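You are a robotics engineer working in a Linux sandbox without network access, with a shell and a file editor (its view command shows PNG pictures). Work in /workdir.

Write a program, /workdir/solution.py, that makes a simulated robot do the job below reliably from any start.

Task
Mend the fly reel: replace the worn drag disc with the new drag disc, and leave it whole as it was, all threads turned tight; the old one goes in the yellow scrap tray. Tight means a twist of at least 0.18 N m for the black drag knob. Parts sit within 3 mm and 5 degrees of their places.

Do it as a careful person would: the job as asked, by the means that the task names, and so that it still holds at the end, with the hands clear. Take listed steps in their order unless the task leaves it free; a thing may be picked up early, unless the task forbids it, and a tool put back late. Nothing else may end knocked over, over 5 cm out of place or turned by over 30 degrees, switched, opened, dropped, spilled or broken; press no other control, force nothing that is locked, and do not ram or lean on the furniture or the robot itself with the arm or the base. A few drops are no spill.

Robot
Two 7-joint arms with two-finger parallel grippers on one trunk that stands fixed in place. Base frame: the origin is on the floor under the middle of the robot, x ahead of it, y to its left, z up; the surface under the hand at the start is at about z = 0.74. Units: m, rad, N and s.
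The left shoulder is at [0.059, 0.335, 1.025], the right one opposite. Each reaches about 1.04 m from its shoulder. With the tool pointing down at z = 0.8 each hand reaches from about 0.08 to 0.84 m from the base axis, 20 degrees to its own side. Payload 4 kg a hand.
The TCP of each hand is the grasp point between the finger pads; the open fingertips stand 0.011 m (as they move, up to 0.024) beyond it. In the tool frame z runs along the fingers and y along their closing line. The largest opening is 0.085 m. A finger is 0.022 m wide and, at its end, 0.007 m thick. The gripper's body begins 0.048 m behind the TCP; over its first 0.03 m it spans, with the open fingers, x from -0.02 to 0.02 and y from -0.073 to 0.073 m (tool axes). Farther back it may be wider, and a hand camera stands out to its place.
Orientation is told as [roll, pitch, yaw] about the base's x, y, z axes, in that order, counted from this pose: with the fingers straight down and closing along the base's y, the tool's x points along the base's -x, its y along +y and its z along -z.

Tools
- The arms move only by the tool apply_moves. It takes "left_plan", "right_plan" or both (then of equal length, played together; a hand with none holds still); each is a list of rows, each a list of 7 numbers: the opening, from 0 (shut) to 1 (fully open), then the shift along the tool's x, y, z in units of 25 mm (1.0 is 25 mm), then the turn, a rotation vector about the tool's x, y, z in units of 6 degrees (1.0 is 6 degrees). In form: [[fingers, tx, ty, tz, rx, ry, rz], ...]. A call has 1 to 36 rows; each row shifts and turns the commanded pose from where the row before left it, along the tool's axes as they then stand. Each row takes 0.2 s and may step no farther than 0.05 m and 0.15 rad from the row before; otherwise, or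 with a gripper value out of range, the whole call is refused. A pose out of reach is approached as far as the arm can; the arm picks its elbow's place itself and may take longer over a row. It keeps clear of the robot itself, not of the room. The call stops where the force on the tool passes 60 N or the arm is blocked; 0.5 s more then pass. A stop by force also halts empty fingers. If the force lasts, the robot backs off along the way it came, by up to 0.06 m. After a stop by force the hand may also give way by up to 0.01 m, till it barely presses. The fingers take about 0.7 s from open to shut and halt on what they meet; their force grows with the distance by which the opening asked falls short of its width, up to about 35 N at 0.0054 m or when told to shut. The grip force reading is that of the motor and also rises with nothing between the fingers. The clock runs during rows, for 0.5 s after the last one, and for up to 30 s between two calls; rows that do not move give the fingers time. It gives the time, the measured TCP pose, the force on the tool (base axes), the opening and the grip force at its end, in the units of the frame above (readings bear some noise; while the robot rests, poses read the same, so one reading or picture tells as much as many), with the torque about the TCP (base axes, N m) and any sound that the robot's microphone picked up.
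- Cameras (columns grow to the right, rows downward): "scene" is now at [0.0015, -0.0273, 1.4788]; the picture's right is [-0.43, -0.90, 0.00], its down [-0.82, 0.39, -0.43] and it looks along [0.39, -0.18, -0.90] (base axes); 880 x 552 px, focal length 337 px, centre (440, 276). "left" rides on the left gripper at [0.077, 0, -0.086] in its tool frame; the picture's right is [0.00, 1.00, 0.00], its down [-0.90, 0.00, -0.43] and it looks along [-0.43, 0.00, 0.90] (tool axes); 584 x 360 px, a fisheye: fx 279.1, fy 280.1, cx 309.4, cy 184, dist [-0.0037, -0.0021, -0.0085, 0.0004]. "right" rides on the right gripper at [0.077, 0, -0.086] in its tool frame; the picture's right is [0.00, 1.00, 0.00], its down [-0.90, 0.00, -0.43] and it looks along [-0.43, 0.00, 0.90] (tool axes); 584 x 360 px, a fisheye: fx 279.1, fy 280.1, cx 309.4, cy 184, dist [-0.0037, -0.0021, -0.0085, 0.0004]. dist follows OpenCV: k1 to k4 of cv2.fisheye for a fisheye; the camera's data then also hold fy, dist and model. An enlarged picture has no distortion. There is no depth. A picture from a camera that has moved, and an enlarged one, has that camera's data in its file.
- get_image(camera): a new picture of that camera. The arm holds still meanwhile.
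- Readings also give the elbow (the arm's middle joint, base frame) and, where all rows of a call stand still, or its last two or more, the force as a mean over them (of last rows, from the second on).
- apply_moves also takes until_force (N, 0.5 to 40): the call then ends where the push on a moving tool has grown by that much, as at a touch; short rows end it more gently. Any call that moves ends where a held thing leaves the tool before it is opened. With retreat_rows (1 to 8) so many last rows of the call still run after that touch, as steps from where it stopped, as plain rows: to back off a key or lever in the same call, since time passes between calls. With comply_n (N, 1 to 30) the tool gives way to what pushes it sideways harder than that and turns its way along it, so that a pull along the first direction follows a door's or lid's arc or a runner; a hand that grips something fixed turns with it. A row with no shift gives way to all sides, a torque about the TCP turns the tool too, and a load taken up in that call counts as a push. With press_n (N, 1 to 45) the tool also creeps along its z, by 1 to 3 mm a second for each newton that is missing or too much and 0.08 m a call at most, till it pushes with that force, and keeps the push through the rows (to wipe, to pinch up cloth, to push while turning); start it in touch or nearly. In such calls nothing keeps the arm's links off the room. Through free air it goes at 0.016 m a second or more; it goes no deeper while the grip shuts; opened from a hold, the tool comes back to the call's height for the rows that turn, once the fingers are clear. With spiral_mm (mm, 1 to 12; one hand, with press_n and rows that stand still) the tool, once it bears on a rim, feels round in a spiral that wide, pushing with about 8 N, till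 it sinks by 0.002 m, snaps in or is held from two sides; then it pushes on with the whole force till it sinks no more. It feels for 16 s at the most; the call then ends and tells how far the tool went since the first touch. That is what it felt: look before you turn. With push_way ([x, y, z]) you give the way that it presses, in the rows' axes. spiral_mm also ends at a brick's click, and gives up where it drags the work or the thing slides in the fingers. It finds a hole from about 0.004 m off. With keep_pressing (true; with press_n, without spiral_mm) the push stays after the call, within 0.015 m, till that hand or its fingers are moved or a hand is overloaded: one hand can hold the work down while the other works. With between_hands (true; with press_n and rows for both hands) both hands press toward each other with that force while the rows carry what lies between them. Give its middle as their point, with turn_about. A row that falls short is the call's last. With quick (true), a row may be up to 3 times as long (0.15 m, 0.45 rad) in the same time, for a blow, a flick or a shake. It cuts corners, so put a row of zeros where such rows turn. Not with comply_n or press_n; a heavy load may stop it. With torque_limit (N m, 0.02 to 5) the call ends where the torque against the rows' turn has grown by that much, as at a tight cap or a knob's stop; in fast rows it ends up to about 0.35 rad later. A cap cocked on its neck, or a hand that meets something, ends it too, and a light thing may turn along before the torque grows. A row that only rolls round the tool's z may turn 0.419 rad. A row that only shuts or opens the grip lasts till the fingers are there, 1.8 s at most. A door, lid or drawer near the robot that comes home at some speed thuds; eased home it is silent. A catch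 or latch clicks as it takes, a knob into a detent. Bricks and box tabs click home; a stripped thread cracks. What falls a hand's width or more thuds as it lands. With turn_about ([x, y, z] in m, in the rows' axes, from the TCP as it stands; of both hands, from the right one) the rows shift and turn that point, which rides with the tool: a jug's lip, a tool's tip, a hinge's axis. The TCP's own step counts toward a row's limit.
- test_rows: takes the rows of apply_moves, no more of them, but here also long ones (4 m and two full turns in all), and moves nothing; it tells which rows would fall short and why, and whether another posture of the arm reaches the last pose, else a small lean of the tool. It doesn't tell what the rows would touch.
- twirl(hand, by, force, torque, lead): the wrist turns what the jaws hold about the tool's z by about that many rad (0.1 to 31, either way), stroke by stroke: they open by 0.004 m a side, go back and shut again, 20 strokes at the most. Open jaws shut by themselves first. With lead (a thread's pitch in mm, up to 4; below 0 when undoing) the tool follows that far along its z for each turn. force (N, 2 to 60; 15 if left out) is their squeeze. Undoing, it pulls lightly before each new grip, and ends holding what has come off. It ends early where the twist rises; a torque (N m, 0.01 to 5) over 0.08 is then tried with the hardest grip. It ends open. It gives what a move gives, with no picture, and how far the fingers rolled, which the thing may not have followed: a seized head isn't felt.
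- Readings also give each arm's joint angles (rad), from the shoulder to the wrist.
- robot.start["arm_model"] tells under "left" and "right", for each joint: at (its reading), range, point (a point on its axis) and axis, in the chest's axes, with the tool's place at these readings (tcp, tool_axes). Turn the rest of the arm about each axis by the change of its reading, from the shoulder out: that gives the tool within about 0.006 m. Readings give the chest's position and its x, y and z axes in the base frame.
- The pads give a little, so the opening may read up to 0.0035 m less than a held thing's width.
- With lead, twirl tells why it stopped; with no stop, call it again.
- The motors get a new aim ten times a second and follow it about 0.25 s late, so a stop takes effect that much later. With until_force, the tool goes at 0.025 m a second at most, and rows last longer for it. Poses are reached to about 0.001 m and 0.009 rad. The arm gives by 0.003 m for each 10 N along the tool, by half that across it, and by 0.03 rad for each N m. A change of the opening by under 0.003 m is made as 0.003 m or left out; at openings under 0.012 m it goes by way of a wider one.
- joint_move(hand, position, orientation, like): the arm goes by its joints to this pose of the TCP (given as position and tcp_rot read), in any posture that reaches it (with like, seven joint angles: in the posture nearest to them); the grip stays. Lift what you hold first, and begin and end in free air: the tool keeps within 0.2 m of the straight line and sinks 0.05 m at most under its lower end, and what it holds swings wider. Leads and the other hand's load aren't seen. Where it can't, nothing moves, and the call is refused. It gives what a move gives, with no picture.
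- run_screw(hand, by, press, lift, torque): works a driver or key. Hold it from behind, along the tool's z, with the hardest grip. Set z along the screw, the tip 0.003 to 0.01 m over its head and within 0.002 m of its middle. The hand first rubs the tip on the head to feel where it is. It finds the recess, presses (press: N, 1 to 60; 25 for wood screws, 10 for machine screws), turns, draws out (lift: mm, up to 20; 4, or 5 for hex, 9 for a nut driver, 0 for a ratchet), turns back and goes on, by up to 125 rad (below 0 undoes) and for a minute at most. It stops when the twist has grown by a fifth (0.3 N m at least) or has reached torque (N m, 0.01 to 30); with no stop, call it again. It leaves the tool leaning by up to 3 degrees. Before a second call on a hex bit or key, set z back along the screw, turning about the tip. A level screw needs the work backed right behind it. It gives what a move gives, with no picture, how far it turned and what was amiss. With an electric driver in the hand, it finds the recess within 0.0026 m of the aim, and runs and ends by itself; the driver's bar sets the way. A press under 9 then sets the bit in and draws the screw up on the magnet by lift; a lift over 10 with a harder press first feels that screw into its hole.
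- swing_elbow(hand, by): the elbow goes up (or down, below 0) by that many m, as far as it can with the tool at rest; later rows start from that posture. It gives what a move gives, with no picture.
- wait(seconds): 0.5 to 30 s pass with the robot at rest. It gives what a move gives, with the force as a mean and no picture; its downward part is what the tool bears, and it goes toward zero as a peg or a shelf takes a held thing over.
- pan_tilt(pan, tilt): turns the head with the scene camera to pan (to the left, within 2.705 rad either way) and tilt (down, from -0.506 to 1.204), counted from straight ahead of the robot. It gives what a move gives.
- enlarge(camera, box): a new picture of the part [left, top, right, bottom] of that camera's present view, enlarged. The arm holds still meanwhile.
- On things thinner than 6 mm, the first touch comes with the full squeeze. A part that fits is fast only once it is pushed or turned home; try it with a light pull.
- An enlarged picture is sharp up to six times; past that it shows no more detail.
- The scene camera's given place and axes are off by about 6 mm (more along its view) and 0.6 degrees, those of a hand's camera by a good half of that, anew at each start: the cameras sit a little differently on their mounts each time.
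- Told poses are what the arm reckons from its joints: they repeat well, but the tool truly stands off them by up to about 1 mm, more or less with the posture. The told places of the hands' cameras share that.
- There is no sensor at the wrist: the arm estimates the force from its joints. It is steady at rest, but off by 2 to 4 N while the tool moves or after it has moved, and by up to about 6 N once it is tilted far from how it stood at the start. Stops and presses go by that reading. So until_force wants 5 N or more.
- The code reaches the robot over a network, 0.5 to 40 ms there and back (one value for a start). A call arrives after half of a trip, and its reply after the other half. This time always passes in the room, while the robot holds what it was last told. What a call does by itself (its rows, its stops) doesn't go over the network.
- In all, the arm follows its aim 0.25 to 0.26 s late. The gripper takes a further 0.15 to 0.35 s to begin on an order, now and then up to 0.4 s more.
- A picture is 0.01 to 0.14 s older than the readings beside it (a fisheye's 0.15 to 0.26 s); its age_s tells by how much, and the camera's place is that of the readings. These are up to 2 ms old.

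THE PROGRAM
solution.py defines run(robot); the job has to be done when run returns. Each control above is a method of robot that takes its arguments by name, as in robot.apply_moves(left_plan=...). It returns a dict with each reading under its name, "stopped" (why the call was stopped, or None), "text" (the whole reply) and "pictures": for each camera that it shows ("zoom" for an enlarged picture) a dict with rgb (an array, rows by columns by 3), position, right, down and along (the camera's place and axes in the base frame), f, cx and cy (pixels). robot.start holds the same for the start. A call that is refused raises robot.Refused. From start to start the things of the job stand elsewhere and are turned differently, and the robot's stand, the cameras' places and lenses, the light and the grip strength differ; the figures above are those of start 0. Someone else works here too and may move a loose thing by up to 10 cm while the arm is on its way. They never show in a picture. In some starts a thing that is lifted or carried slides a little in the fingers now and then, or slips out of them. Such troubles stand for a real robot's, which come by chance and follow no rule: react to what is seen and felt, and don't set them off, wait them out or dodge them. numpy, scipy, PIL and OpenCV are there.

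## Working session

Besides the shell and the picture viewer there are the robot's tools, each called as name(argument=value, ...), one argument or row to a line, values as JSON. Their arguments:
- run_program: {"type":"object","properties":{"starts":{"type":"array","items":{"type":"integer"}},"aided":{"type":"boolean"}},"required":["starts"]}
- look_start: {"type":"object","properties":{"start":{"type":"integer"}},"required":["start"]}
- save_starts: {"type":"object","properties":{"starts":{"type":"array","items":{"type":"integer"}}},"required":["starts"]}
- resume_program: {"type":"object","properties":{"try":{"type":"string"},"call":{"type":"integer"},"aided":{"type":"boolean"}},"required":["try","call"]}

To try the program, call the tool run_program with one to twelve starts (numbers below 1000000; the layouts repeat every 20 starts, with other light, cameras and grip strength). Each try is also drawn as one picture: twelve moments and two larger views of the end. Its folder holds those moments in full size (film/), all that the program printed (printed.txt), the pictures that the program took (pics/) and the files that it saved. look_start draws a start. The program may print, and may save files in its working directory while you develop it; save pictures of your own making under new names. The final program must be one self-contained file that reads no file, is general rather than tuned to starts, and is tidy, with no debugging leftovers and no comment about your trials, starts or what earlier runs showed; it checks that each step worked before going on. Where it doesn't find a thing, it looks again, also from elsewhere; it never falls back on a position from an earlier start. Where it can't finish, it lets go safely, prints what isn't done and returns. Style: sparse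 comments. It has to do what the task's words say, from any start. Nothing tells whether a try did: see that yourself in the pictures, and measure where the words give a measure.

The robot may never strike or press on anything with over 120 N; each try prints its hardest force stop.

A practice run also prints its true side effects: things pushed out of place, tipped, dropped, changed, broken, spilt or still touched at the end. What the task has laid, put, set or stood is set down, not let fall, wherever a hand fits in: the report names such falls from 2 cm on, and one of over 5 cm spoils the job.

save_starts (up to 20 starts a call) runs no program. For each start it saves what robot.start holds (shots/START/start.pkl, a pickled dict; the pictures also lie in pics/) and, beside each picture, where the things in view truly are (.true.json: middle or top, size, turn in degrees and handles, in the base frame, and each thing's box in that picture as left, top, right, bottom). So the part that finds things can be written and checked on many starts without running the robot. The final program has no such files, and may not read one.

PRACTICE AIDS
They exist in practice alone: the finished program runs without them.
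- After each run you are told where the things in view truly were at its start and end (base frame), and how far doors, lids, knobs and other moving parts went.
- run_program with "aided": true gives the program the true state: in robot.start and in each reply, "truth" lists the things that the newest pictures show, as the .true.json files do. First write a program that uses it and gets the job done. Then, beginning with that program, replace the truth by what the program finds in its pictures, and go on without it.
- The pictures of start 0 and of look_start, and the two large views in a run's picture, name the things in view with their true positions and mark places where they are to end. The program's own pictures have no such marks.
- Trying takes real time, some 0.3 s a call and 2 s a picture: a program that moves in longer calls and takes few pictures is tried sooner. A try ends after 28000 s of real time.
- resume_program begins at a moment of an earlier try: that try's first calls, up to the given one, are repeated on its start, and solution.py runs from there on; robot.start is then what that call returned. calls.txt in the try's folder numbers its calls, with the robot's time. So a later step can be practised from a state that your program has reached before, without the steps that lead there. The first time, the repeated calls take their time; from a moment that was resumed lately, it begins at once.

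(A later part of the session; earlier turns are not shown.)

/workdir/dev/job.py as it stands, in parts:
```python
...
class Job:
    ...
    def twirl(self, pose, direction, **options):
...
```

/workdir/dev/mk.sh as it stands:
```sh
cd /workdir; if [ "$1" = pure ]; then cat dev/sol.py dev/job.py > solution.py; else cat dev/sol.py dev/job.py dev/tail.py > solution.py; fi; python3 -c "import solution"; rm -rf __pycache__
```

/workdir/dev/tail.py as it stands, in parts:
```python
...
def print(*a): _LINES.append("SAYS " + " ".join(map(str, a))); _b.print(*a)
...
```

run_program(
  starts=[60,62,67,69],
)

```text
start 60: the program ran to its end; ended at 734 s after 268 calls; force stops 0; side effects: none; picture: runs/027_start60/film.png
truly, at the start (base frame, m): fly reel frame middle [0.538, 0.026, 0.774], turned -118.0 degrees; new drag disc middle [0.575, 0.19, 0.761], turned -90.0 degrees; gold reel spool middle [0.526, 0.032, 0.794], turned -118.0 degrees; black drag knob middle [0.526, 0.032, 0.814], turned -118.0 degrees; worn tray top [0.629, -0.199, 0.744], turned -70.0 degrees; reel parts board middle [0.61, 0.245, 0.751], turned -90.0 degrees; yellow scrap tray middle [0.629, -0.199, 0.751], turned -70.0 degrees
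truly, at the end (base frame, m): fly reel frame middle [0.538, 0.026, 0.774], turned -118.0 degrees; new drag disc middle [0.526, 0.032, 0.781], turned -90.0 degrees; brass pressure plate middle [0.526, 0.032, 0.79], turned -118.0 degrees; gold reel spool middle [0.526, 0.032, 0.794], turned -118.0 degrees; black drag knob middle [0.526, 0.032, 0.814], turned 85.0 degrees; worn drag disc middle [0.621, -0.2, 0.748], turned -78.0 degrees; worn tray top [0.629, -0.199, 0.744], turned -70.0 degrees; reel parts board middle [0.61, 0.245, 0.751], turned -90.0 degrees; orange club t-shirt middle [0.689, -0.486, 0.779], its own corners (two of the hem, then the upper outer ends) [[0.593, -0.501, 0.746], [0.682, -0.519, 0.746], [0.762, -0.549, 0.745], [0.653, -0.404, 0.745]], the middle of its top edge [0.788, -0.449, 0.755], 21% lying open; shirt basket middle [0.69, -0.49, 0.772], turned -90.0 degrees
The reel has its new drag disc and the knob is tight.

start 62: the program ran to its end; ended at 785 s after 292 calls; force stops 0; side effects: none; picture: runs/027_start62/film.png
truly, at the start (base frame, m): fly reel frame middle [0.672, 0.136, 0.774], turned -96.0 degrees; new drag disc middle [0.675, 0.29, 0.761], turned -90.0 degrees; gold reel spool middle [0.658, 0.138, 0.794], turned -96.0 degrees; black drag knob middle [0.658, 0.138, 0.814], turned -96.0 degrees; worn tray top [0.745, -0.088, 0.744], turned -121.0 degrees; reel parts board middle [0.71, 0.345, 0.751], turned -90.0 degrees
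truly, at the end (base frame, m): fly reel frame middle [0.672, 0.136, 0.774], turned -96.0 degrees; new drag disc middle [0.658, 0.138, 0.781], turned -90.0 degrees; brass pressure plate middle [0.658, 0.138, 0.79], turned -96.0 degrees; gold reel spool middle [0.658, 0.139, 0.794], turned -96.0 degrees; black drag knob middle [0.658, 0.138, 0.814], turned 111.0 degrees; worn drag disc middle [0.737, -0.09, 0.748], turned -71.0 degrees; worn tray top [0.745, -0.088, 0.744], turned -121.0 degrees
The reel has its new drag disc and the knob is tight.

start 67: the program ran to its end; ended at 816 s after 309 calls; force stops 0; side effects: none; picture: runs/027_start67/film.png
truly, at the start (base frame, m): fly reel frame middle [0.679, 0.034, 0.774], turned -94.0 degrees; new drag disc middle [0.643, 0.185, 0.761], turned -86.0 degrees; gold reel spool middle [0.665, 0.034, 0.794], turned -94.0 degrees; black drag knob middle [0.665, 0.034, 0.814], turned -94.0 degrees; worn tray top [0.669, -0.178, 0.744], turned -90.0 degrees; yellow scrap tray middle [0.669, -0.178, 0.751], turned -90.0 degrees; reel parts board middle [0.674, 0.242, 0.751], turned -86.0 degrees
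truly, at the end (base frame, m): fly reel frame middle [0.679, 0.034, 0.774], turned -94.0 degrees; new drag disc middle [0.665, 0.035, 0.781], turned -81.0 degrees; brass pressure plate middle [0.665, 0.034, 0.79], turned -94.0 degrees; gold reel spool middle [0.665, 0.035, 0.794], turned -93.0 degrees; black drag knob middle [0.665, 0.035, 0.814], turned 114.0 degrees; worn drag disc middle [0.661, -0.179, 0.748], turned -76.0 degrees; worn tray top [0.669, -0.178, 0.744], turned -90.0 degrees
Trying again: the fingers missed the drag knob
The reel has its new drag disc and the knob is tight.

start 69: the program ran to its end; ended at 796 s after 306 calls; force stops 0; side effects: none; picture: runs/027_start69/film.png
truly, at the start (base frame, m): fly reel frame middle [0.561, -0.05, 0.774], turned -83.0 degrees; new drag disc middle [0.576, 0.134, 0.761], turned -90.0 degrees; gold reel spool middle [0.548, -0.052, 0.794], turned -83.0 degrees; black drag knob middle [0.548, -0.052, 0.814], turned -83.0 degrees; worn tray top [0.651, -0.252, 0.744], turned -107.0 degrees; reel parts board middle [0.611, 0.189, 0.751], turned -90.0 degrees; yellow scrap tray middle [0.651, -0.252, 0.751], turned -107.0 degrees; fly reel leaflet middle [0.848, 0.036, 0.873], turned -86.0 degrees; orange club t-shirt middle [0.689, -0.536, 0.779], its own corners (two of the hem, then the upper outer ends) [[0.593, -0.551, 0.746], [0.682, -0.569, 0.746], [0.762, -0.599, 0.745], [0.653, -0.454, 0.745]], the middle of its top edge [0.788, -0.499, 0.755], 21% lying open; shirt basket middle [0.69, -0.54, 0.772], turned -90.0 degrees
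truly, at the end (base frame, m): fly reel frame middle [0.561, -0.05, 0.774], turned -83.0 degrees; new drag disc middle [0.548, -0.052, 0.781], turned -92.0 degrees; brass pressure plate middle [0.548, -0.052, 0.79], turned -33.0 degrees; gold reel spool middle [0.548, -0.052, 0.794], turned -83.0 degrees; black drag knob middle [0.548, -0.052, 0.814], turned -111.0 degrees; worn drag disc middle [0.645, -0.253, 0.748], turned -80.0 degrees; worn tray top [0.651, -0.252, 0.744], turned -107.0 degrees; orange club t-shirt middle [0.689, -0.536, 0.779], its own corners (two of the hem, then the upper outer ends) [[0.593, -0.551, 0.746], [0.682, -0.569, 0.746], [0.762, -0.599, 0.745], [0.653, -0.454, 0.745]], the middle of its top edge [0.788, -0.499, 0.755], 21% lying open; yellow scrap tray middle [0.651, -0.252, 0.751], turned -107.0 degrees; shirt basket middle [0.69, -0.54, 0.772], turned -90.0 degrees; reel parts board middle [0.611, 0.188, 0.751], turned -89.0 degrees
Trying again: the fingers missed the pressure plate
Trying again: stopped in row 5 (left hand): the held thing left the tool; the commanded pose is now the measured one
The reel has its new drag disc and the knob is tight.
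```

```bash
cd /workdir; ls runs/027_start69 | head; grep -n -i "twirl" runs/027_start69/calls.txt | cut -c1-400; echo; grep -n -i "twirl" runs/027_start60/calls.txt | cut -c1-400; tail -22 runs/027_start69/calls.txt | cut -c1-260
```

```text
calls.txt
film
film.png
pics
printed.txt
solution.py
45:45 137.7 s twirl
52:52 222.3 s twirl
59:59 303.6 s twirl
66:66 318.1 s twirl
287:287 654.8 s twirl
294:294 717.8 s twirl
301:301 787.5 s twirl

45:45 144.7 s twirl
52:52 225.8 s twirl
59:59 291.9 s twirl
249:249 592.5 s twirl
256:256 660.8 s twirl
263:263 726.3 s twirl
285 601.9 s apply_moves
286 603.6 s apply_moves
287 654.8 s twirl
288 660.9 s apply_moves
289 661.9 s wait
290 661.9 s enlarge
291 663.3 s apply_moves
292 664.4 s apply_moves
293 665.7 s apply_moves
294 717.8 s twirl
295 724.0 s apply_moves
296 725.0 s wait
297 725.0 s enlarge
298 726.4 s apply_moves
299 727.3 s apply_moves
300 728.6 s apply_moves
301 787.5 s twirl
302 788.2 s apply_moves
303 790.5 s apply_moves
304 791.5 s wait
305 791.5 s enlarge
306 796.1 s apply_moves
```

View /workdir/runs/027_start69/film.png

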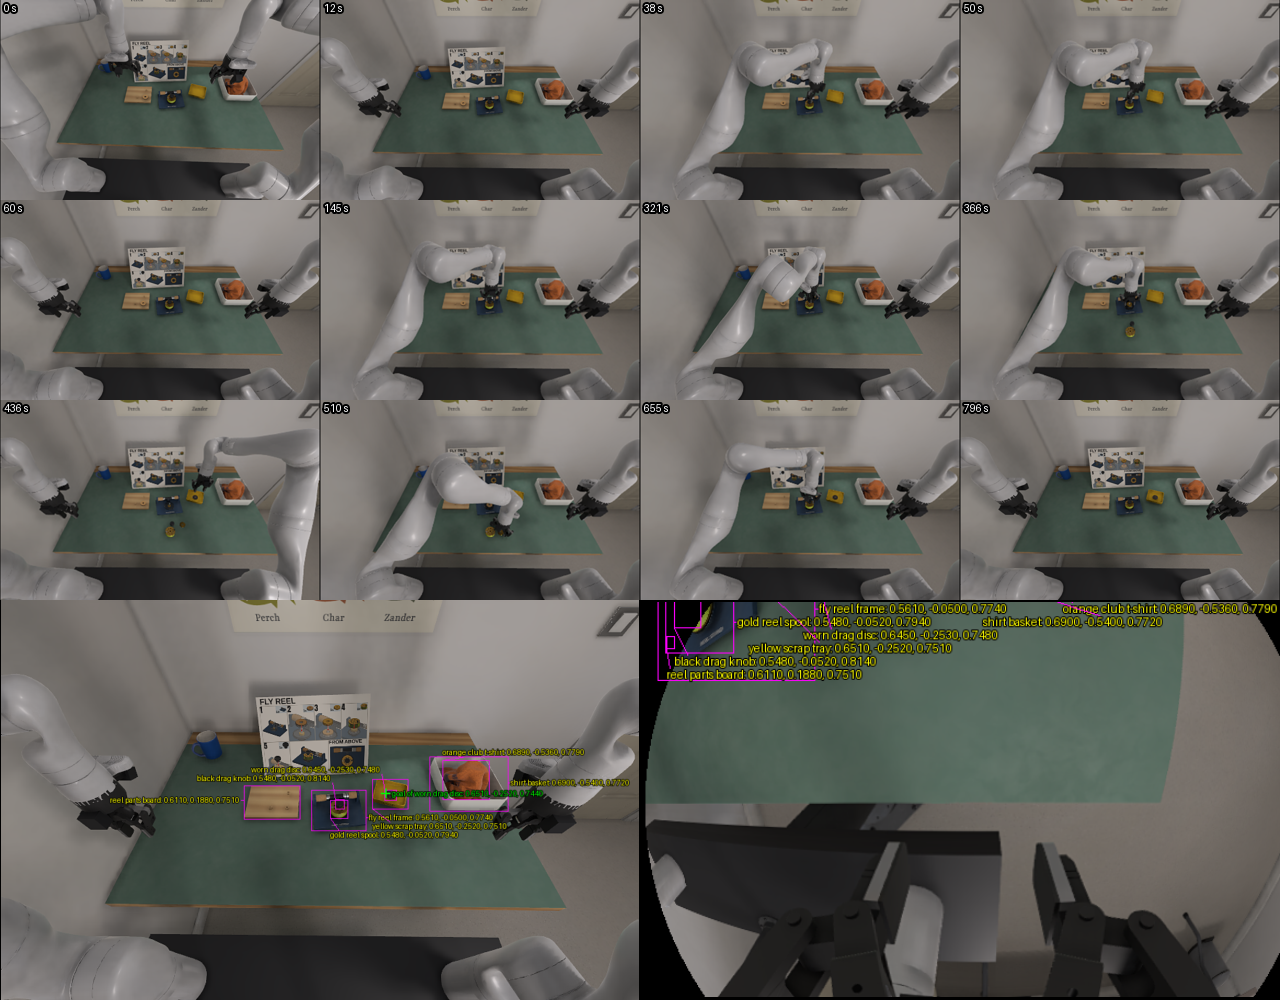

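```bash
cd /workdir; cat > solution.py <<'EOF'
import numpy as np
def run(robot):
    r = robot.twirl(hand="left", by=13, lead=1, force=30, torque=0.4)
    print(r["text"][:900])
    r = robot.apply_moves(left_plan=[[0,0,0,0,0,0,0]])
    r = robot.wait(seconds=1)
    print("gripped", r["left_width"], r["left_moment"], r["left_tcp_rot"], r["left_position"])
    for i in range(14):
        r = robot.apply_moves(left_plan=[[0,0,0,0,0,0,-0.1 if i < 8 else -0.5]])
        print("undo", i, r["left_moment"], r["left_tcp_rot"], r["stopped"])
EOF
```

```text
(no output)
```

resume_program(
  try="027_start69",
  call=300,
)

```text
start 69: the program ran to its end; ended at 801 s after 17 calls; force stops 0; side effects: reel knob is still touched; picture: runs/028_start69/film.png
truly, at the start (base frame, m): fly reel frame middle [0.561, -0.05, 0.774], turned -83.0 degrees; new drag disc middle [0.576, 0.134, 0.761], turned -90.0 degrees; gold reel spool middle [0.548, -0.052, 0.794], turned -83.0 degrees; black drag knob middle [0.548, -0.052, 0.814], turned -83.0 degrees; worn tray top [0.651, -0.252, 0.744], turned -107.0 degrees; reel parts board middle [0.611, 0.189, 0.751], turned -90.0 degrees; yellow scrap tray middle [0.651, -0.252, 0.751], turned -107.0 degrees; fly reel leaflet middle [0.848, 0.036, 0.873], turned -86.0 degrees; orange club t-shirt middle [0.689, -0.536, 0.779], its own corners (two of the hem, then the upper outer ends) [[0.593, -0.551, 0.746], [0.682, -0.569, 0.746], [0.762, -0.599, 0.745], [0.653, -0.454, 0.745]], the middle of its top edge [0.788, -0.499, 0.755], 21% lying open; shirt basket middle [0.69, -0.54, 0.772], turned -90.0 degrees
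truly, at the end (base frame, m): fly reel frame middle [0.561, -0.05, 0.774], turned -83.0 degrees; new drag disc middle [0.548, -0.052, 0.781], turned -91.0 degrees; gold reel spool middle [0.548, -0.052, 0.794], turned -82.0 degrees; black drag knob middle [0.548, -0.052, 0.814], turned -89.0 degrees; worn drag disc middle [0.645, -0.253, 0.748], turned -80.0 degrees; worn tray top [0.651, -0.252, 0.744], turned -107.0 degrees; yellow scrap tray middle [0.651, -0.252, 0.751], turned -107.0 degrees; reel parts board middle [0.611, 0.188, 0.751], turned -89.0 degrees; fly reel leaflet middle [0.848, 0.036, 0.873], turned -86.0 degrees; orange club t-shirt middle [0.689, -0.536, 0.779], its own corners (two of the hem, then the upper outer ends) [[0.593, -0.551, 0.746], [0.682, -0.569, 0.746], [0.762, -0.599, 0.745], [0.653, -0.454, 0.745]], the middle of its top edge [0.788, -0.499, 0.755], 21% lying open; shirt basket middle [0.69, -0.54, 0.772], turned -90.0 degrees
clock: 787.5
left_position: [0.548, -0.052, 0.8385]
left_tcp_rot: [0.0, -0.009, 2.199]
left_wrist_force: [-0.9, -1.9, 0.1]
left_mean force: [-0.73, -1.74, 0.04]
left_moment: [0.34, -0.11, -0.11]
left_width: 0.0437
left_grip_force: 0.0
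left_joint angles: [0.607, 0.932, -0.127, 1.066, 0.115, 1.157, 0.211]
left_elbow: [0.3401, 0.1418, 1.2759]
right_position: [0.3297, -0.4287, 0.9992]
right_tcp_rot: [0.0, -0.001, -3.141]
right_wrist_force: [1.5, 1.8, -1.3]
right_mean force: [1.52, 1.8, -1.25]
right_moment: [-0.29, 0.19, 0.06]
right_width: 0.054
right_grip_force: 0.1
right_joint angles: [-1.222, 0.052, -0.894, 1.988, 0.047, 1.124, 0.309]
right_elbow: [0.0592, -0.349, 1.4452]
chest position: [-0.0002, -0.0, 1.0249]
chest axes: [[1.0, 0.0, 0.0], [0.0, 1.0, 0.0], [0.0, 0.0, 1.0]]
head pan, tilt: [-0.002, 0.901]
fingers rolled: 10.961
strokes: 6
stopped: the twist at the wrist rose to the torque 
gripped 0.0288 [0.26, 0.01, 0.13] [-0.002, -0.009, 2.199] [0.548, -0.052, 0.8385]
undo 0 [0.38, -0.3, -0.38] [0.0, -0.009, 2.203] None
undo 1 [0.48, -0.07, -0.57] [0.0, -0.009, 2.209] None
undo 2 [0.55, -0.09, -0.58] [0.0, -0.008, 2.22] None
undo 3 [0.27, 0.13, -0.37] [0.0, -0.009, 2.229] None
undo 4 [0.59, -0.18, -0.55] [0.002, -0.009, 2.24] None
undo 5 [0.39, -0.05, -0.36] [0.001, -0.007, 2.252] None
undo 6 [0.09, 0.24, -0.34] [0.003, -0.007, 2.264] None
undo 7 [0.25, -0.21, -0.51] [0.004, -0.009, 2.274] None
undo 8 [0.45, -0.35, -0.35] [0.004, -0.009, 2.321] None
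undo 9 [0.19, -0.17, -0.38] [0.002, -0.012, 2.38] None
undo 10 [0.11, 0.03, -0.25] [0.001, -0.009, 2.435] None
undo 11 [-0.24, 0.01, -0.34] [0.0, -0.01, 2.485] None
undo 12 [0.51, -0.49, -0.35] [0.0, -0.011, 2.536] None
undo 13 [0.05, 0.03, -0.08] [0.0, -0.007, 2.594] None
```

```bash
cd /workdir; sh dev/mk.sh pure; cmp solution.py runs/027_start69/solution.py && echo same; tail -15 solution.py; grep -n -i "truth\|open(\|pickle" solution.py
```

```text
same
        except (Trouble, self.robot.Refused) as trouble:
            print(f"The hands are not clear: {trouble}")


def run(robot):
    job = Job(robot)
    steps = list(job.steps())
    try:
        while steps:
            steps[0][1]()
            steps.pop(0)
        print("The reel has its new drag disc and the knob is tight.")
    except (GiveUp, Trouble, robot.Refused) as reason:
        print(f"Stopped, as {reason}. Not done: " + "; ".join(name for name, _ in steps))
    job.withdraw()
```

run_program(
  starts=[10,11,12,13,14,15,16,17,18,19],
)

```text
start 10: the program ran to its end; ended at 731 s after 261 calls; force stops 0; side effects: none; picture: runs/029_start10/film.png
truly, at the start (base frame, m): fly reel frame middle [0.542, 0.027, 0.774], turned -103.0 degrees; new drag disc middle [0.575, 0.19, 0.761], turned -90.0 degrees; gold reel spool middle [0.528, 0.031, 0.794], turned -103.0 degrees; black drag knob middle [0.528, 0.031, 0.814], turned -103.0 degrees; worn tray top [0.6, -0.184, 0.744], turned -70.0 degrees; reel parts board middle [0.61, 0.245, 0.751], turned -90.0 degrees; yellow scrap tray middle [0.6, -0.184, 0.751], turned -70.0 degrees
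truly, at the end (base frame, m): fly reel frame middle [0.542, 0.027, 0.774], turned -103.0 degrees; new drag disc middle [0.529, 0.031, 0.781], turned -89.0 degrees; brass pressure plate middle [0.529, 0.03, 0.79], turned -102.0 degrees; gold reel spool middle [0.529, 0.03, 0.794], turned -103.0 degrees; black drag knob middle [0.528, 0.03, 0.814], turned 104.0 degrees; worn drag disc middle [0.593, -0.186, 0.748], turned -75.0 degrees; worn tray top [0.6, -0.184, 0.744], turned -70.0 degrees; reel parts board middle [0.61, 0.245, 0.751], turned -90.0 degrees; orange club t-shirt middle [0.689, -0.486, 0.779], its own corners (two of the hem, then the upper outer ends) [[0.593, -0.501, 0.746], [0.682, -0.519, 0.746], [0.762, -0.549, 0.745], [0.653, -0.404, 0.745]], the middle of its top edge [0.788, -0.449, 0.755], 21% lying open; shirt basket middle [0.69, -0.49, 0.772], turned -90.0 degrees; yellow scrap tray middle [0.6, -0.184, 0.751], turned -70.0 degrees
The reel has its new drag disc and the knob is tight.

start 11: the program ran to its end; ended at 744 s after 263 calls; force stops 0; side effects: none; picture: runs/029_start11/film.png
truly, at the start (base frame, m): fly reel frame middle [0.616, -0.02, 0.774], turned -81.0 degrees; new drag disc middle [0.678, 0.142, 0.761], turned -92.0 degrees; gold reel spool middle [0.602, -0.022, 0.794], turned -81.0 degrees; black drag knob middle [0.602, -0.022, 0.814], turned -81.0 degrees; worn tray top [0.728, -0.24, 0.744], turned -94.0 degrees; yellow scrap tray middle [0.728, -0.24, 0.751], turned -94.0 degrees; reel parts board middle [0.715, 0.196, 0.751], turned -92.0 degrees
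truly, at the end (base frame, m): fly reel frame middle [0.616, -0.02, 0.774], turned -81.0 degrees; new drag disc middle [0.603, -0.022, 0.781], turned -93.0 degrees; brass pressure plate middle [0.603, -0.022, 0.79], turned -81.0 degrees; gold reel spool middle [0.603, -0.022, 0.794], turned -81.0 degrees; black drag knob middle [0.602, -0.022, 0.814], turned -57.0 degrees; worn drag disc middle [0.723, -0.239, 0.748], turned -83.0 degrees; worn tray top [0.728, -0.24, 0.744], turned -94.0 degrees
Trying again: stopped in row 4 (left hand): the held thing left the tool; the commanded pose is now the measured one
The reel has its new drag disc and the knob is tight.

start 12: the program ran to its end; ended at 727 s after 267 calls; force stops 0; side effects: none; picture: runs/029_start12/film.png
truly, at the start (base frame, m): fly reel frame middle [0.616, -0.053, 0.774], turned -92.0 degrees; new drag disc middle [0.581, 0.113, 0.761], turned -97.0 degrees; gold reel spool middle [0.602, -0.052, 0.794], turned -92.0 degrees; black drag knob middle [0.602, -0.052, 0.814], turned -92.0 degrees; worn tray top [0.6, -0.23, 0.744], turned -90.0 degrees; yellow scrap tray middle [0.6, -0.23, 0.751], turned -90.0 degrees; reel parts board middle [0.623, 0.163, 0.751], turned -97.0 degrees; orange club t-shirt middle [0.689, -0.536, 0.779], its own corners (two of the hem, then the upper outer ends) [[0.593, -0.551, 0.746], [0.682, -0.569, 0.746], [0.762, -0.599, 0.745], [0.653, -0.454, 0.745]], the middle of its top edge [0.788, -0.499, 0.755], 21% lying open; shirt basket middle [0.69, -0.54, 0.772], turned -90.0 degrees
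truly, at the end (base frame, m): fly reel frame middle [0.615, -0.053, 0.774], turned -92.0 degrees; new drag disc middle [0.602, -0.052, 0.781], turned -98.0 degrees; brass pressure plate middle [0.602, -0.052, 0.79], turned -91.0 degrees; gold reel spool middle [0.602, -0.052, 0.794], turned -91.0 degrees; black drag knob middle [0.601, -0.052, 0.814], turned 111.0 degrees; worn drag disc middle [0.594, -0.231, 0.748], turned -79.0 degrees; worn tray top [0.6, -0.23, 0.744], turned -90.0 degrees; yellow scrap tray middle [0.6, -0.23, 0.751], turned -90.0 degrees; orange club t-shirt middle [0.689, -0.536, 0.779], its own corners (two of the hem, then the upper outer ends) [[0.593, -0.551, 0.746], [0.682, -0.569, 0.746], [0.762, -0.599, 0.745], [0.653, -0.454, 0.745]], the middle of its top edge [0.788, -0.499, 0.755], 21% lying open; shirt basket middle [0.69, -0.54, 0.772], turned -90.0 degrees
The reel has its new drag disc and the knob is tight.

start 13: the program ran to its end; ended at 773 s after 291 calls; force stops 0; side effects: none; picture: runs/029_start13/film.png
truly, at the start (base frame, m): fly reel frame middle [0.652, 0.07, 0.774], turned -120.0 degrees; new drag disc middle [0.675, 0.24, 0.761], turned -90.0 degrees; gold reel spool middle [0.64, 0.077, 0.794], turned -120.0 degrees; black drag knob middle [0.64, 0.077, 0.814], turned -120.0 degrees; worn tray top [0.7, -0.13, 0.744], turned -90.0 degrees; reel parts board middle [0.71, 0.295, 0.751], turned -90.0 degrees; yellow scrap tray middle [0.7, -0.13, 0.751], turned -90.0 degrees
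truly, at the end (base frame, m): fly reel frame middle [0.652, 0.071, 0.774], turned -120.0 degrees; new drag disc middle [0.64, 0.077, 0.781], turned -90.0 degrees; brass pressure plate middle [0.64, 0.078, 0.79], turned -120.0 degrees; gold reel spool middle [0.639, 0.077, 0.794], turned -120.0 degrees; black drag knob middle [0.64, 0.077, 0.814], turned 62.0 degrees; worn drag disc middle [0.694, -0.13, 0.748], turned -74.0 degrees; worn tray top [0.7, -0.13, 0.744], turned -90.0 degrees
The reel has its new drag disc and the knob is tight.

start 14: the program ran to its end; ended at 761 s after 283 calls; force stops 0; side effects: none; picture: runs/029_start14/film.png
truly, at the start (base frame, m): fly reel frame middle [0.477, -0.026, 0.774], turned -49.0 degrees; new drag disc middle [0.525, 0.14, 0.761], turned -90.0 degrees; gold reel spool middle [0.466, -0.035, 0.794], turned -49.0 degrees; black drag knob middle [0.466, -0.035, 0.814], turned -49.0 degrees; worn tray top [0.548, -0.233, 0.744], turned -99.0 degrees; reel parts board middle [0.56, 0.195, 0.751], turned -90.0 degrees; yellow scrap tray middle [0.548, -0.233, 0.751], turned -99.0 degrees; orange club t-shirt middle [0.639, -0.536, 0.779], its own corners (two of the hem, then the upper outer ends) [[0.543, -0.551, 0.746], [0.632, -0.569, 0.746], [0.712, -0.599, 0.745], [0.603, -0.454, 0.745]], the middle of its top edge [0.738, -0.499, 0.755], 21% lying open; fly reel leaflet middle [0.808, -0.143, 0.873], turned -76.0 degrees; shirt basket middle [0.64, -0.54, 0.772], turned -90.0 degrees
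truly, at the end (base frame, m): fly reel frame middle [0.477, -0.026, 0.774], turned -49.0 degrees; new drag disc middle [0.466, -0.035, 0.781], turned -90.0 degrees; brass pressure plate middle [0.466, -0.035, 0.79], turned -50.0 degrees; gold reel spool middle [0.466, -0.035, 0.794], turned -50.0 degrees; black drag knob middle [0.466, -0.035, 0.814], turned -25.0 degrees; worn drag disc middle [0.542, -0.234, 0.748], turned -79.0 degrees; worn tray top [0.548, -0.233, 0.744], turned -99.0 degrees; yellow scrap tray middle [0.548, -0.233, 0.751], turned -99.0 degrees; orange club t-shirt middle [0.639, -0.536, 0.779], its own corners (two of the hem, then the upper outer ends) [[0.543, -0.551, 0.746], [0.632, -0.569, 0.746], [0.712, -0.599, 0.745], [0.603, -0.454, 0.745]], the middle of its top edge [0.738, -0.499, 0.755], 21% lying open; shirt basket middle [0.64, -0.54, 0.772], turned -90.0 degrees; reel parts board middle [0.56, 0.195, 0.751], turned -90.0 degrees
Trying again: the fingers missed the spool
The reel has its new drag disc and the knob is tight.

start 15: the program ran to its end; ended at 735 s after 260 calls; force stops 0; side effects: none; picture: runs/029_start15/film.png
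truly, at the start (base frame, m): fly reel frame middle [0.435, -0.027, 0.774], turned -92.0 degrees; new drag disc middle [0.538, 0.127, 0.761], turned -92.0 degrees; gold reel spool middle [0.421, -0.027, 0.794], turned -92.0 degrees; black drag knob middle [0.421, -0.027, 0.814], turned -92.0 degrees; worn tray top [0.586, -0.202, 0.744], turned -80.0 degrees; reel parts board middle [0.574, 0.181, 0.751], turned -92.0 degrees; yellow scrap tray middle [0.586, -0.202, 0.751], turned -80.0 degrees
truly, at the end (base frame, m): fly reel frame middle [0.435, -0.027, 0.774], turned -92.0 degrees; new drag disc middle [0.422, -0.027, 0.781], turned -92.0 degrees; brass pressure plate middle [0.421, -0.026, 0.79], turned -92.0 degrees; gold reel spool middle [0.421, -0.026, 0.794], turned -92.0 degrees; black drag knob middle [0.421, -0.027, 0.814], turned 117.0 degrees; worn drag disc middle [0.579, -0.204, 0.748], turned -77.0 degrees; worn tray top [0.586, -0.202, 0.744], turned -80.0 degrees; orange club t-shirt middle [0.639, -0.536, 0.779], its own corners (two of the hem, then the upper outer ends) [[0.543, -0.551, 0.746], [0.632, -0.569, 0.746], [0.712, -0.599, 0.745], [0.603, -0.454, 0.745]], the middle of its top edge [0.738, -0.499, 0.755], 21% lying open; shirt basket middle [0.64, -0.54, 0.772], turned -90.0 degrees; yellow scrap tray middle [0.586, -0.202, 0.751], turned -80.0 degrees; reel parts board middle [0.574, 0.181, 0.751], turned -92.0 degrees
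The reel has its new drag disc and the knob is tight.

start 16: the program ran to its end; ended at 751 s after 271 calls; force stops 0; side effects: none; picture: runs/029_start16/film.png
truly, at the start (base frame, m): fly reel frame middle [0.642, 0.027, 0.774], turned -115.0 degrees; new drag disc middle [0.675, 0.19, 0.761], turned -90.0 degrees; gold reel spool middle [0.63, 0.032, 0.794], turned -115.0 degrees; black drag knob middle [0.63, 0.032, 0.814], turned -115.0 degrees; worn tray top [0.699, -0.171, 0.744], turned -101.0 degrees; reel parts board middle [0.71, 0.245, 0.751], turned -90.0 degrees; yellow scrap tray middle [0.699, -0.171, 0.751], turned -101.0 degrees
truly, at the end (base frame, m): fly reel frame middle [0.642, 0.027, 0.774], turned -115.0 degrees; new drag disc middle [0.63, 0.032, 0.781], turned -91.0 degrees; brass pressure plate middle [0.63, 0.032, 0.79], turned -116.0 degrees; gold reel spool middle [0.63, 0.032, 0.794], turned -115.0 degrees; black drag knob middle [0.63, 0.032, 0.814], turned 72.0 degrees; worn drag disc middle [0.692, -0.172, 0.748], turned -77.0 degrees; worn tray top [0.699, -0.171, 0.744], turned -101.0 degrees
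The reel has its new drag disc and the knob is tight.

start 17: the program ran to its end; ended at 745 s after 260 calls; force stops 0; side effects: none; picture: runs/029_start17/film.png
truly, at the start (base frame, m): fly reel frame middle [0.477, -0.028, 0.774], turned -90.0 degrees; new drag disc middle [0.534, 0.136, 0.761], turned -96.0 degrees; gold reel spool middle [0.463, -0.028, 0.794], turned -90.0 degrees; black drag knob middle [0.463, -0.028, 0.814], turned -90.0 degrees; worn tray top [0.612, -0.249, 0.744], turned -68.0 degrees; yellow scrap tray middle [0.612, -0.249, 0.751], turned -68.0 degrees; orange club t-shirt middle [0.639, -0.536, 0.779], its own corners (two of the hem, then the upper outer ends) [[0.543, -0.551, 0.746], [0.632, -0.569, 0.746], [0.712, -0.599, 0.745], [0.603, -0.454, 0.745]], the middle of its top edge [0.738, -0.499, 0.755], 21% lying open; reel parts board middle [0.575, 0.187, 0.751], turned -96.0 degrees; shirt basket middle [0.64, -0.54, 0.772], turned -90.0 degrees; fly reel leaflet middle [0.829, -0.063, 0.873], turned -90.0 degrees
truly, at the end (base frame, m): fly reel frame middle [0.477, -0.028, 0.774], turned -90.0 degrees; new drag disc middle [0.463, -0.028, 0.781], turned -96.0 degrees; brass pressure plate middle [0.463, -0.028, 0.79], turned -89.0 degrees; gold reel spool middle [0.463, -0.028, 0.794], turned -89.0 degrees; black drag knob middle [0.463, -0.028, 0.814], turned -125.0 degrees; worn drag disc middle [0.605, -0.249, 0.748], turned -81.0 degrees; worn tray top [0.612, -0.249, 0.744], turned -68.0 degrees; orange club t-shirt middle [0.639, -0.536, 0.779], its own corners (two of the hem, then the upper outer ends) [[0.543, -0.551, 0.746], [0.632, -0.569, 0.746], [0.712, -0.599, 0.745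], [0.603, -0.454, 0.745]], the middle of its top edge [0.738, -0.499, 0.755], 21% lying open; shirt basket middle [0.64, -0.54, 0.772], turned -90.0 degrees; yellow scrap tray middle [0.612, -0.249, 0.751], turned -68.0 degrees; reel parts board middle [0.575, 0.187, 0.751], turned -96.0 degrees
The reel has its new drag disc and the knob is tight.

start 18: the program ran to its end; ended at 725 s after 263 calls; force stops 0; side effects: none; picture: runs/029_start18/film.png
truly, at the start (base frame, m): fly reel frame middle [0.592, 0.011, 0.774], turned -78.0 degrees; new drag disc middle [0.572, 0.177, 0.761], turned -84.0 degrees; gold reel spool middle [0.579, 0.008, 0.794], turned -78.0 degrees; black drag knob middle [0.579, 0.008, 0.814], turned -78.0 degrees; worn tray top [0.662, -0.193, 0.744], turned -79.0 degrees; reel parts board middle [0.601, 0.236, 0.751], turned -84.0 degrees; yellow scrap tray middle [0.662, -0.193, 0.751], turned -79.0 degrees
truly, at the end (base frame, m): fly reel frame middle [0.592, 0.011, 0.774], turned -78.0 degrees; new drag disc middle [0.579, 0.008, 0.781], turned -85.0 degrees; brass pressure plate middle [0.579, 0.008, 0.79], turned -77.0 degrees; gold reel spool middle [0.578, 0.008, 0.794], turned -79.0 degrees; black drag knob middle [0.579, 0.008, 0.814], turned 129.0 degrees; worn drag disc middle [0.655, -0.194, 0.748], turned -74.0 degrees; worn tray top [0.662, -0.193, 0.744], turned -79.0 degrees; reel parts board middle [0.601, 0.236, 0.751], turned -84.0 degrees; orange club t-shirt middle [0.689, -0.486, 0.779], its own corners (two of the hem, then the upper outer ends) [[0.593, -0.501, 0.746], [0.682, -0.519, 0.746], [0.762, -0.549, 0.745], [0.653, -0.404, 0.745]], the middle of its top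 edge [0.788, -0.449, 0.755], 21% lying open; shirt basket middle [0.69, -0.49, 0.772], turned -90.0 degrees
The reel has its new drag disc and the knob is tight.

start 19: the program ran to its end; ended at 757 s after 277 calls; force stops 0; side effects: none; picture: runs/029_start19/film.png
truly, at the start (base frame, m): fly reel frame middle [0.515, 0.03, 0.774], turned -91.0 degrees; new drag disc middle [0.575, 0.19, 0.761], turned -90.0 degrees; gold reel spool middle [0.501, 0.03, 0.794], turned -91.0 degrees; black drag knob middle [0.501, 0.03, 0.814], turned -91.0 degrees; worn tray top [0.613, -0.168, 0.744], turned -124.0 degrees; reel parts board middle [0.61, 0.245, 0.751], turned -90.0 degrees; yellow scrap tray middle [0.613, -0.168, 0.751], turned -124.0 degrees
truly, at the end (base frame, m): fly reel frame middle [0.515, 0.03, 0.774], turned -91.0 degrees; new drag disc middle [0.502, 0.03, 0.781], turned -90.0 degrees; brass pressure plate middle [0.502, 0.03, 0.79], turned -92.0 degrees; gold reel spool middle [0.502, 0.03, 0.794], turned -91.0 degrees; black drag knob middle [0.502, 0.03, 0.814], turned 107.0 degrees; worn drag disc middle [0.606, -0.168, 0.748], turned -75.0 degrees; worn tray top [0.613, -0.168, 0.744], turned -124.0 degrees; reel parts board middle [0.61, 0.245, 0.751], turned -90.0 degrees; orange club t-shirt middle [0.689, -0.486, 0.779], its own corners (two of the hem, then the upper outer ends) [[0.593, -0.501, 0.746], [0.682, -0.519, 0.746], [0.762, -0.549, 0.745], [0.653, -0.404, 0.745]], the middle of its top edge [0.788, -0.449, 0.755], 21% lying open; shirt basket middle [0.69, -0.49, 0.772], turned -90.0 degrees
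The reel has its new drag disc and the knob is tight.
```

```bash
cd /workdir; python3 - <<'EOF'
import glob,os
from PIL import Image, ImageDraw
S=Image.new('RGB',(5*380,2*380))
for i,s in enumerate(range(10,20)):
    d=f'runs/029_start{s}/pics'
    z=sorted(p for p in glob.glob(d+'/*.png'))
    if i==0: print(z[-4:], len(z))
    im=Image.open(z[-1]).convert('RGB'); im.thumbnail((380,380))
    S.paste(im,((i%5)*380,(i//5)*380)); ImageDraw.Draw(S).text(((i%5)*380+4,(i//5)*380+4),str(s),fill='red')
S.save('/tmp/ends.png')
EOF
for s in 10 11 12 13 14 15 16 17 18 19; do echo $s $(grep twirl runs/029_start$s/calls.txt | awk '{print $1}' | tr '\n' ' '); done; ls runs/029_start11/pics/*.png | xargs -n1 basename | tr '\n' ' '; echo; ls runs/029_start14/pics/*.png | xargs -n1 basename | tr '\n' ' '
```

```text
['runs/029_start10/pics/260_zoom.png', 'runs/029_start10/pics/268_zoom.png', 'runs/029_start10/pics/276_zoom.png', 'runs/029_start10/pics/284_zoom.png'] 62
10 38 45 52 243 250 257
11 45 52 59 245 252 259
12 45 52 59 249 256 263
13 45 52 59 272 279 286
14 45 53 60 265 272 279
15 38 45 52 240 247 255
16 45 52 59 252 259 266
17 38 45 52 242 249 256
18 38 45 52 244 251 258
19 54 61 68 259 266 273
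000_left.png 000_right.png 000_scene.png 006_scene.png 007_zoom.png 011_zoom.png 014_zoom.png 018_zoom.png 022_zoom.png 026_zoom.png 030_scene.png 031_zoom.png 035_zoom.png 039_scene.png 040_zoom.png 042_scene.png 043_zoom.png 044_zoom.png 046_scene.png 047_zoom.png 051_zoom.png 060_zoom.png 068_zoom.png 077_scene.png 078_zoom.png 085_zoom.png 088_zoom.png 096_scene.png 097_zoom.png 100_zoom.png 108_zoom.png 111_zoom.png 119_scene.png 120_zoom.png 123_zoom.png 131_zoom.png 137_zoom.png 140_zoom.png 143_zoom.png 146_zoom.png 150_zoom.png 151_right.png 159_right.png 169_zoom.png 170_right.png 175_zoom.png 183_zoom.png 187_zoom.png 195_zoom.png 198_zoom.png 207_zoom.png 210_zoom.png 217_zoom.png 220_zoom.png 229_zoom.png 232_zoom.png 240_zoom.png 243_zoom.png 252_zoom.png 255_zoom.png 265_zoom.png 273_zoom.png 281_zoom.png 289_zoom.png 
000_left.png 000_right.png 000_scene.png 006_scene.png 007_zoom.png 011_zoom.png 014_zoom.png 018_zoom.png 022_zoom.png 026_zoom.png 030_scene.png 031_zoom.png 035_zoom.png 039_scene.png 040_zoom.png 042_scene.png 043_zoom.png 044_zoom.png 046_scene.png 047_zoom.png 051_zoom.png 060_zoom.png 068_zoom.png 077_scene.png 078_zoom.png 081_zoom.png 089_zoom.png 092_zoom.png 100_scene.png 101_zoom.png 104_zoom.png 112_zoom.png 115_zoom.png 123_scene.png 124_zoom.png 127_zoom.png 135_zoom.png 142_zoom.png 145_zoom.png 148_zoom.png 151_zoom.png 156_zoom.png 157_right.png 165_right.png 175_zoom.png 176_right.png 179_zoom.png 187_zoom.png 190_zoom.png 199_zoom.png 202_zoom.png 210_zoom.png 213_zoom.png 221_zoom.png 224_zoom.png 234_zoom.png 235_right.png 236_zoom.png 240_zoom.png 248_zoom.png 251_zoom.png 259_zoom.png 263_zoom.png 271_zoom.png 274_zoom.png 284_zoom.png 292_zoom.png 300_zoom.png 308_zoom.png 
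```

View /tmp/ends.png

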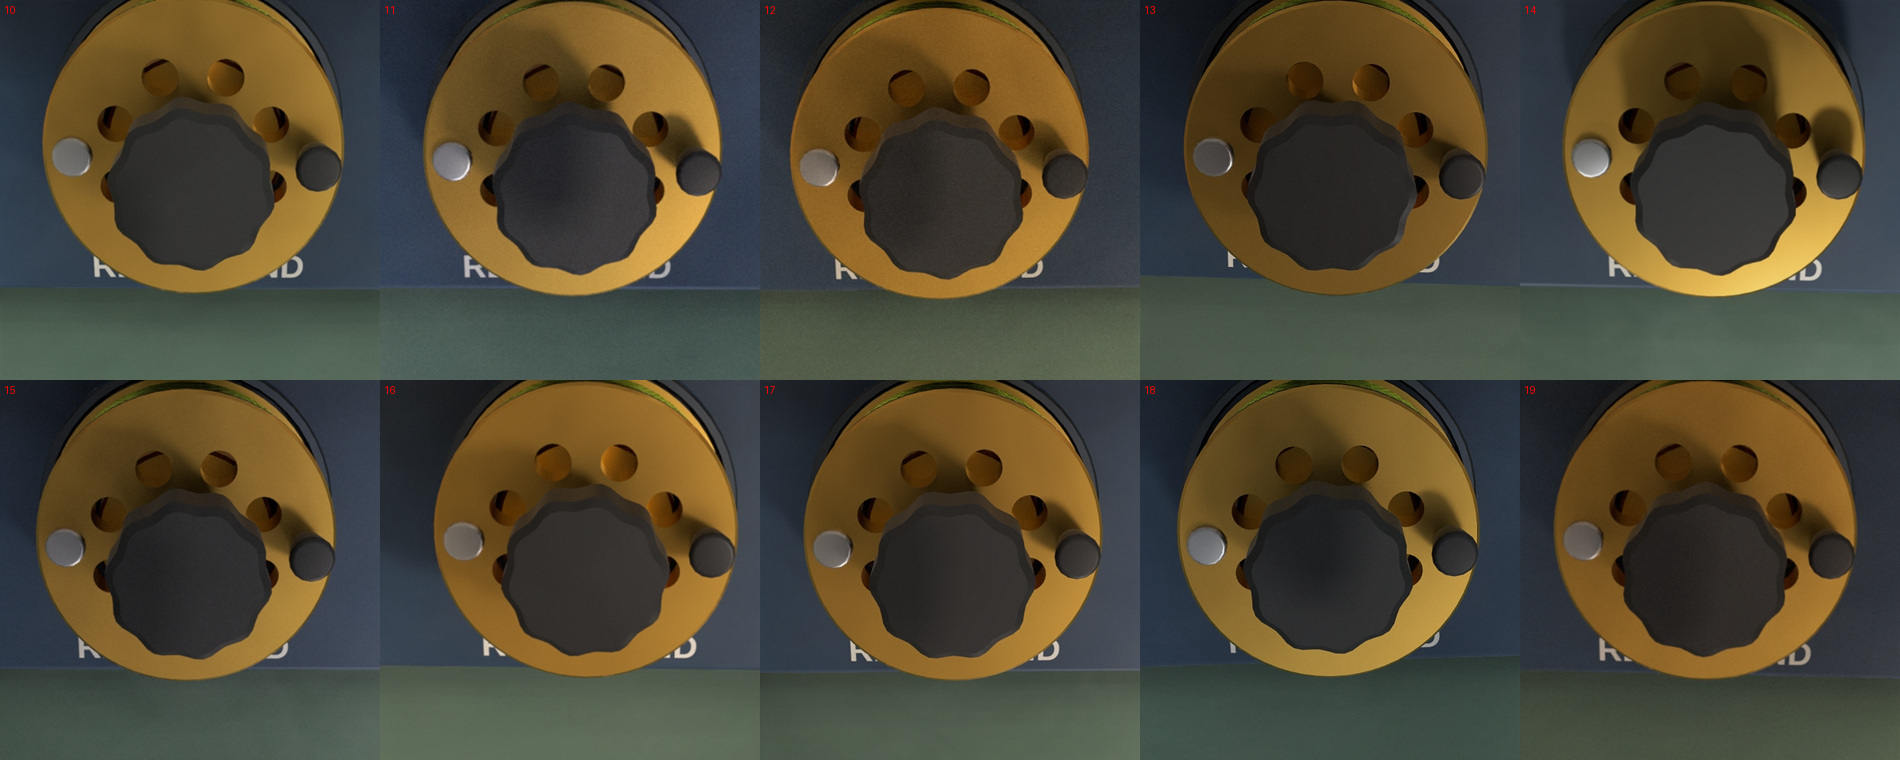

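View /workdir/runs/029_start11/film.png

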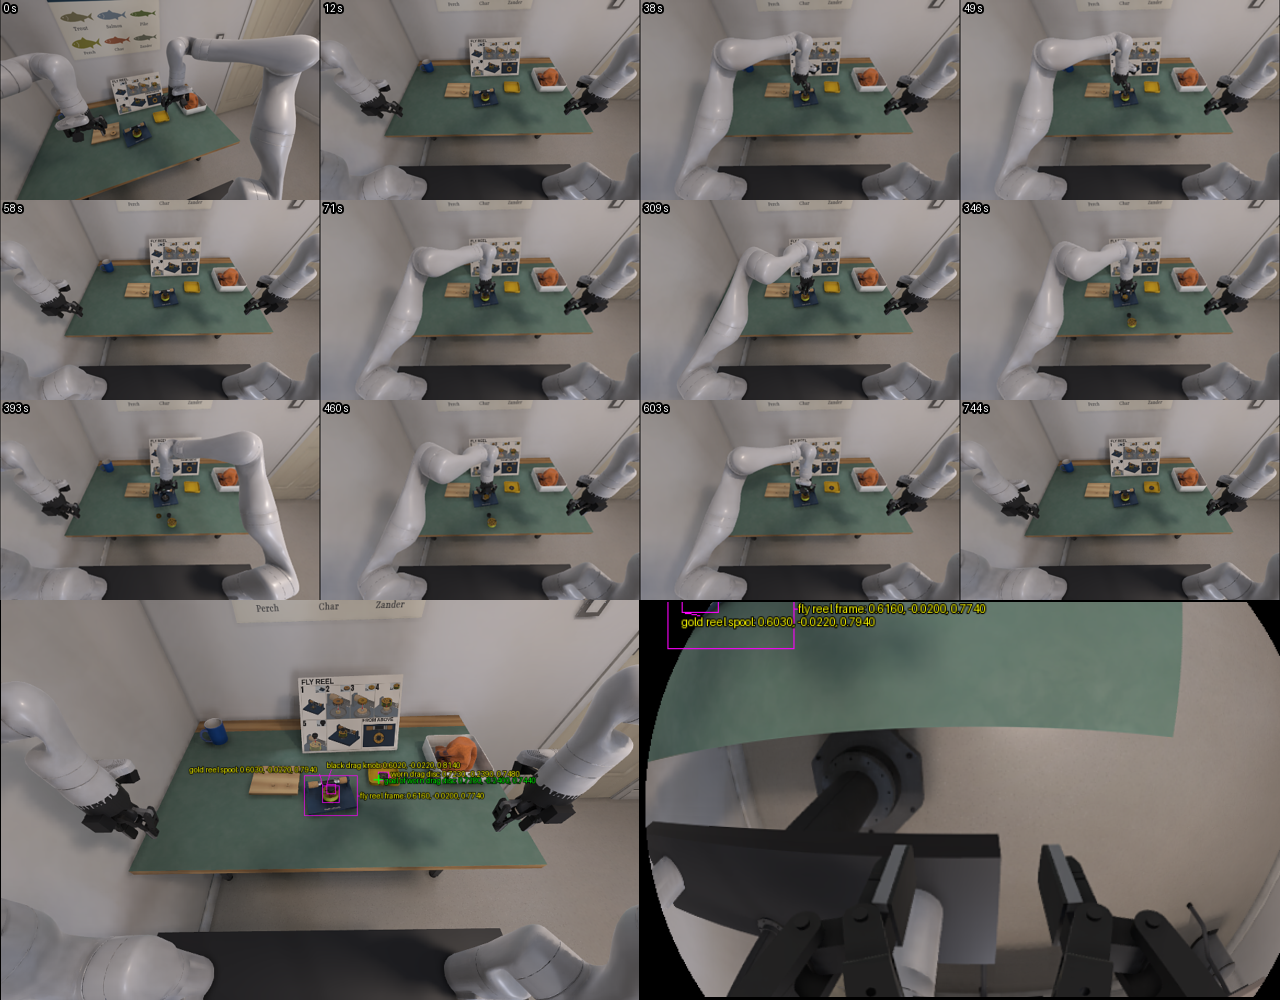

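```bash
cd /workdir; python3 - <<'EOF'
from PIL import Image, ImageDraw
rows=[(11,['068_zoom','077_scene','085_zoom','088_zoom','100_zoom']),(14,['224_zoom','234_zoom','235_right','236_zoom','240_zoom'])]
S=Image.new('RGB',(5*340,2*340))
for r,(s,names) in enumerate(rows):
    for i,n in enumerate(names):
        im=Image.open(f'runs/029_start{s}/pics/{n}.png').convert('RGB'); im.thumbnail((340,340))
        S.paste(im,(i*340,r*340)); ImageDraw.Draw(S).text((i*340+4,r*340+4),f'{s} {n}',fill='red')
S.save('/tmp/retry.png')
EOF
sed -n 57,84p runs/029_start11/calls.txt | tr '\n' ';'; echo; sed -n 195,222p runs/029_start14/calls.txt | tr '\n' ';'
```

```text
57 233.1 s apply_moves;58 234.4 s apply_moves;59 306.6 s twirl;60 307.3 s apply_moves;61 308.0 s apply_moves;62 309.0 s pan_tilt;63 309.0 s get_image;64 309.1 s enlarge;65 310.7 s apply_moves;66 311.7 s wait;67 312.4 s apply_moves;68 314.1 s apply_moves;69 314.8 s apply_moves;70 315.8 s wait;71 315.9 s enlarge;72 318.3 s apply_moves;73 319.3 s wait;74 319.3 s enlarge;75 321.4 s apply_moves;76 322.3 s apply_moves;77 324.2 s apply_moves;78 325.9 s apply_moves;79 327.0 s apply_moves;80 328.0 s pan_tilt;81 328.0 s get_image;82 328.0 s enlarge;83 329.9 s apply_moves;84 331.0 s wait;
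195 469.2 s apply_moves;196 473.2 s apply_moves;197 474.3 s apply_moves;198 475.4 s apply_moves;199 476.3 s apply_moves;200 477.3 s wait;201 477.3 s enlarge;202 479.6 s apply_moves;203 480.6 s wait;204 480.6 s enlarge;205 482.7 s apply_moves;206 483.6 s apply_moves;207 485.6 s apply_moves;208 487.3 s apply_moves;209 488.8 s apply_moves;210 489.8 s wait;211 491.7 s apply_moves;212 492.4 s apply_moves;213 493.4 s wait;214 493.4 s enlarge;215 496.3 s get_image;216 496.5 s enlarge;217 498.5 s apply_moves;218 499.5 s wait;219 499.6 s enlarge;220 501.1 s apply_moves;221 502.0 s apply_moves;222 503.9 s apply_moves;
```

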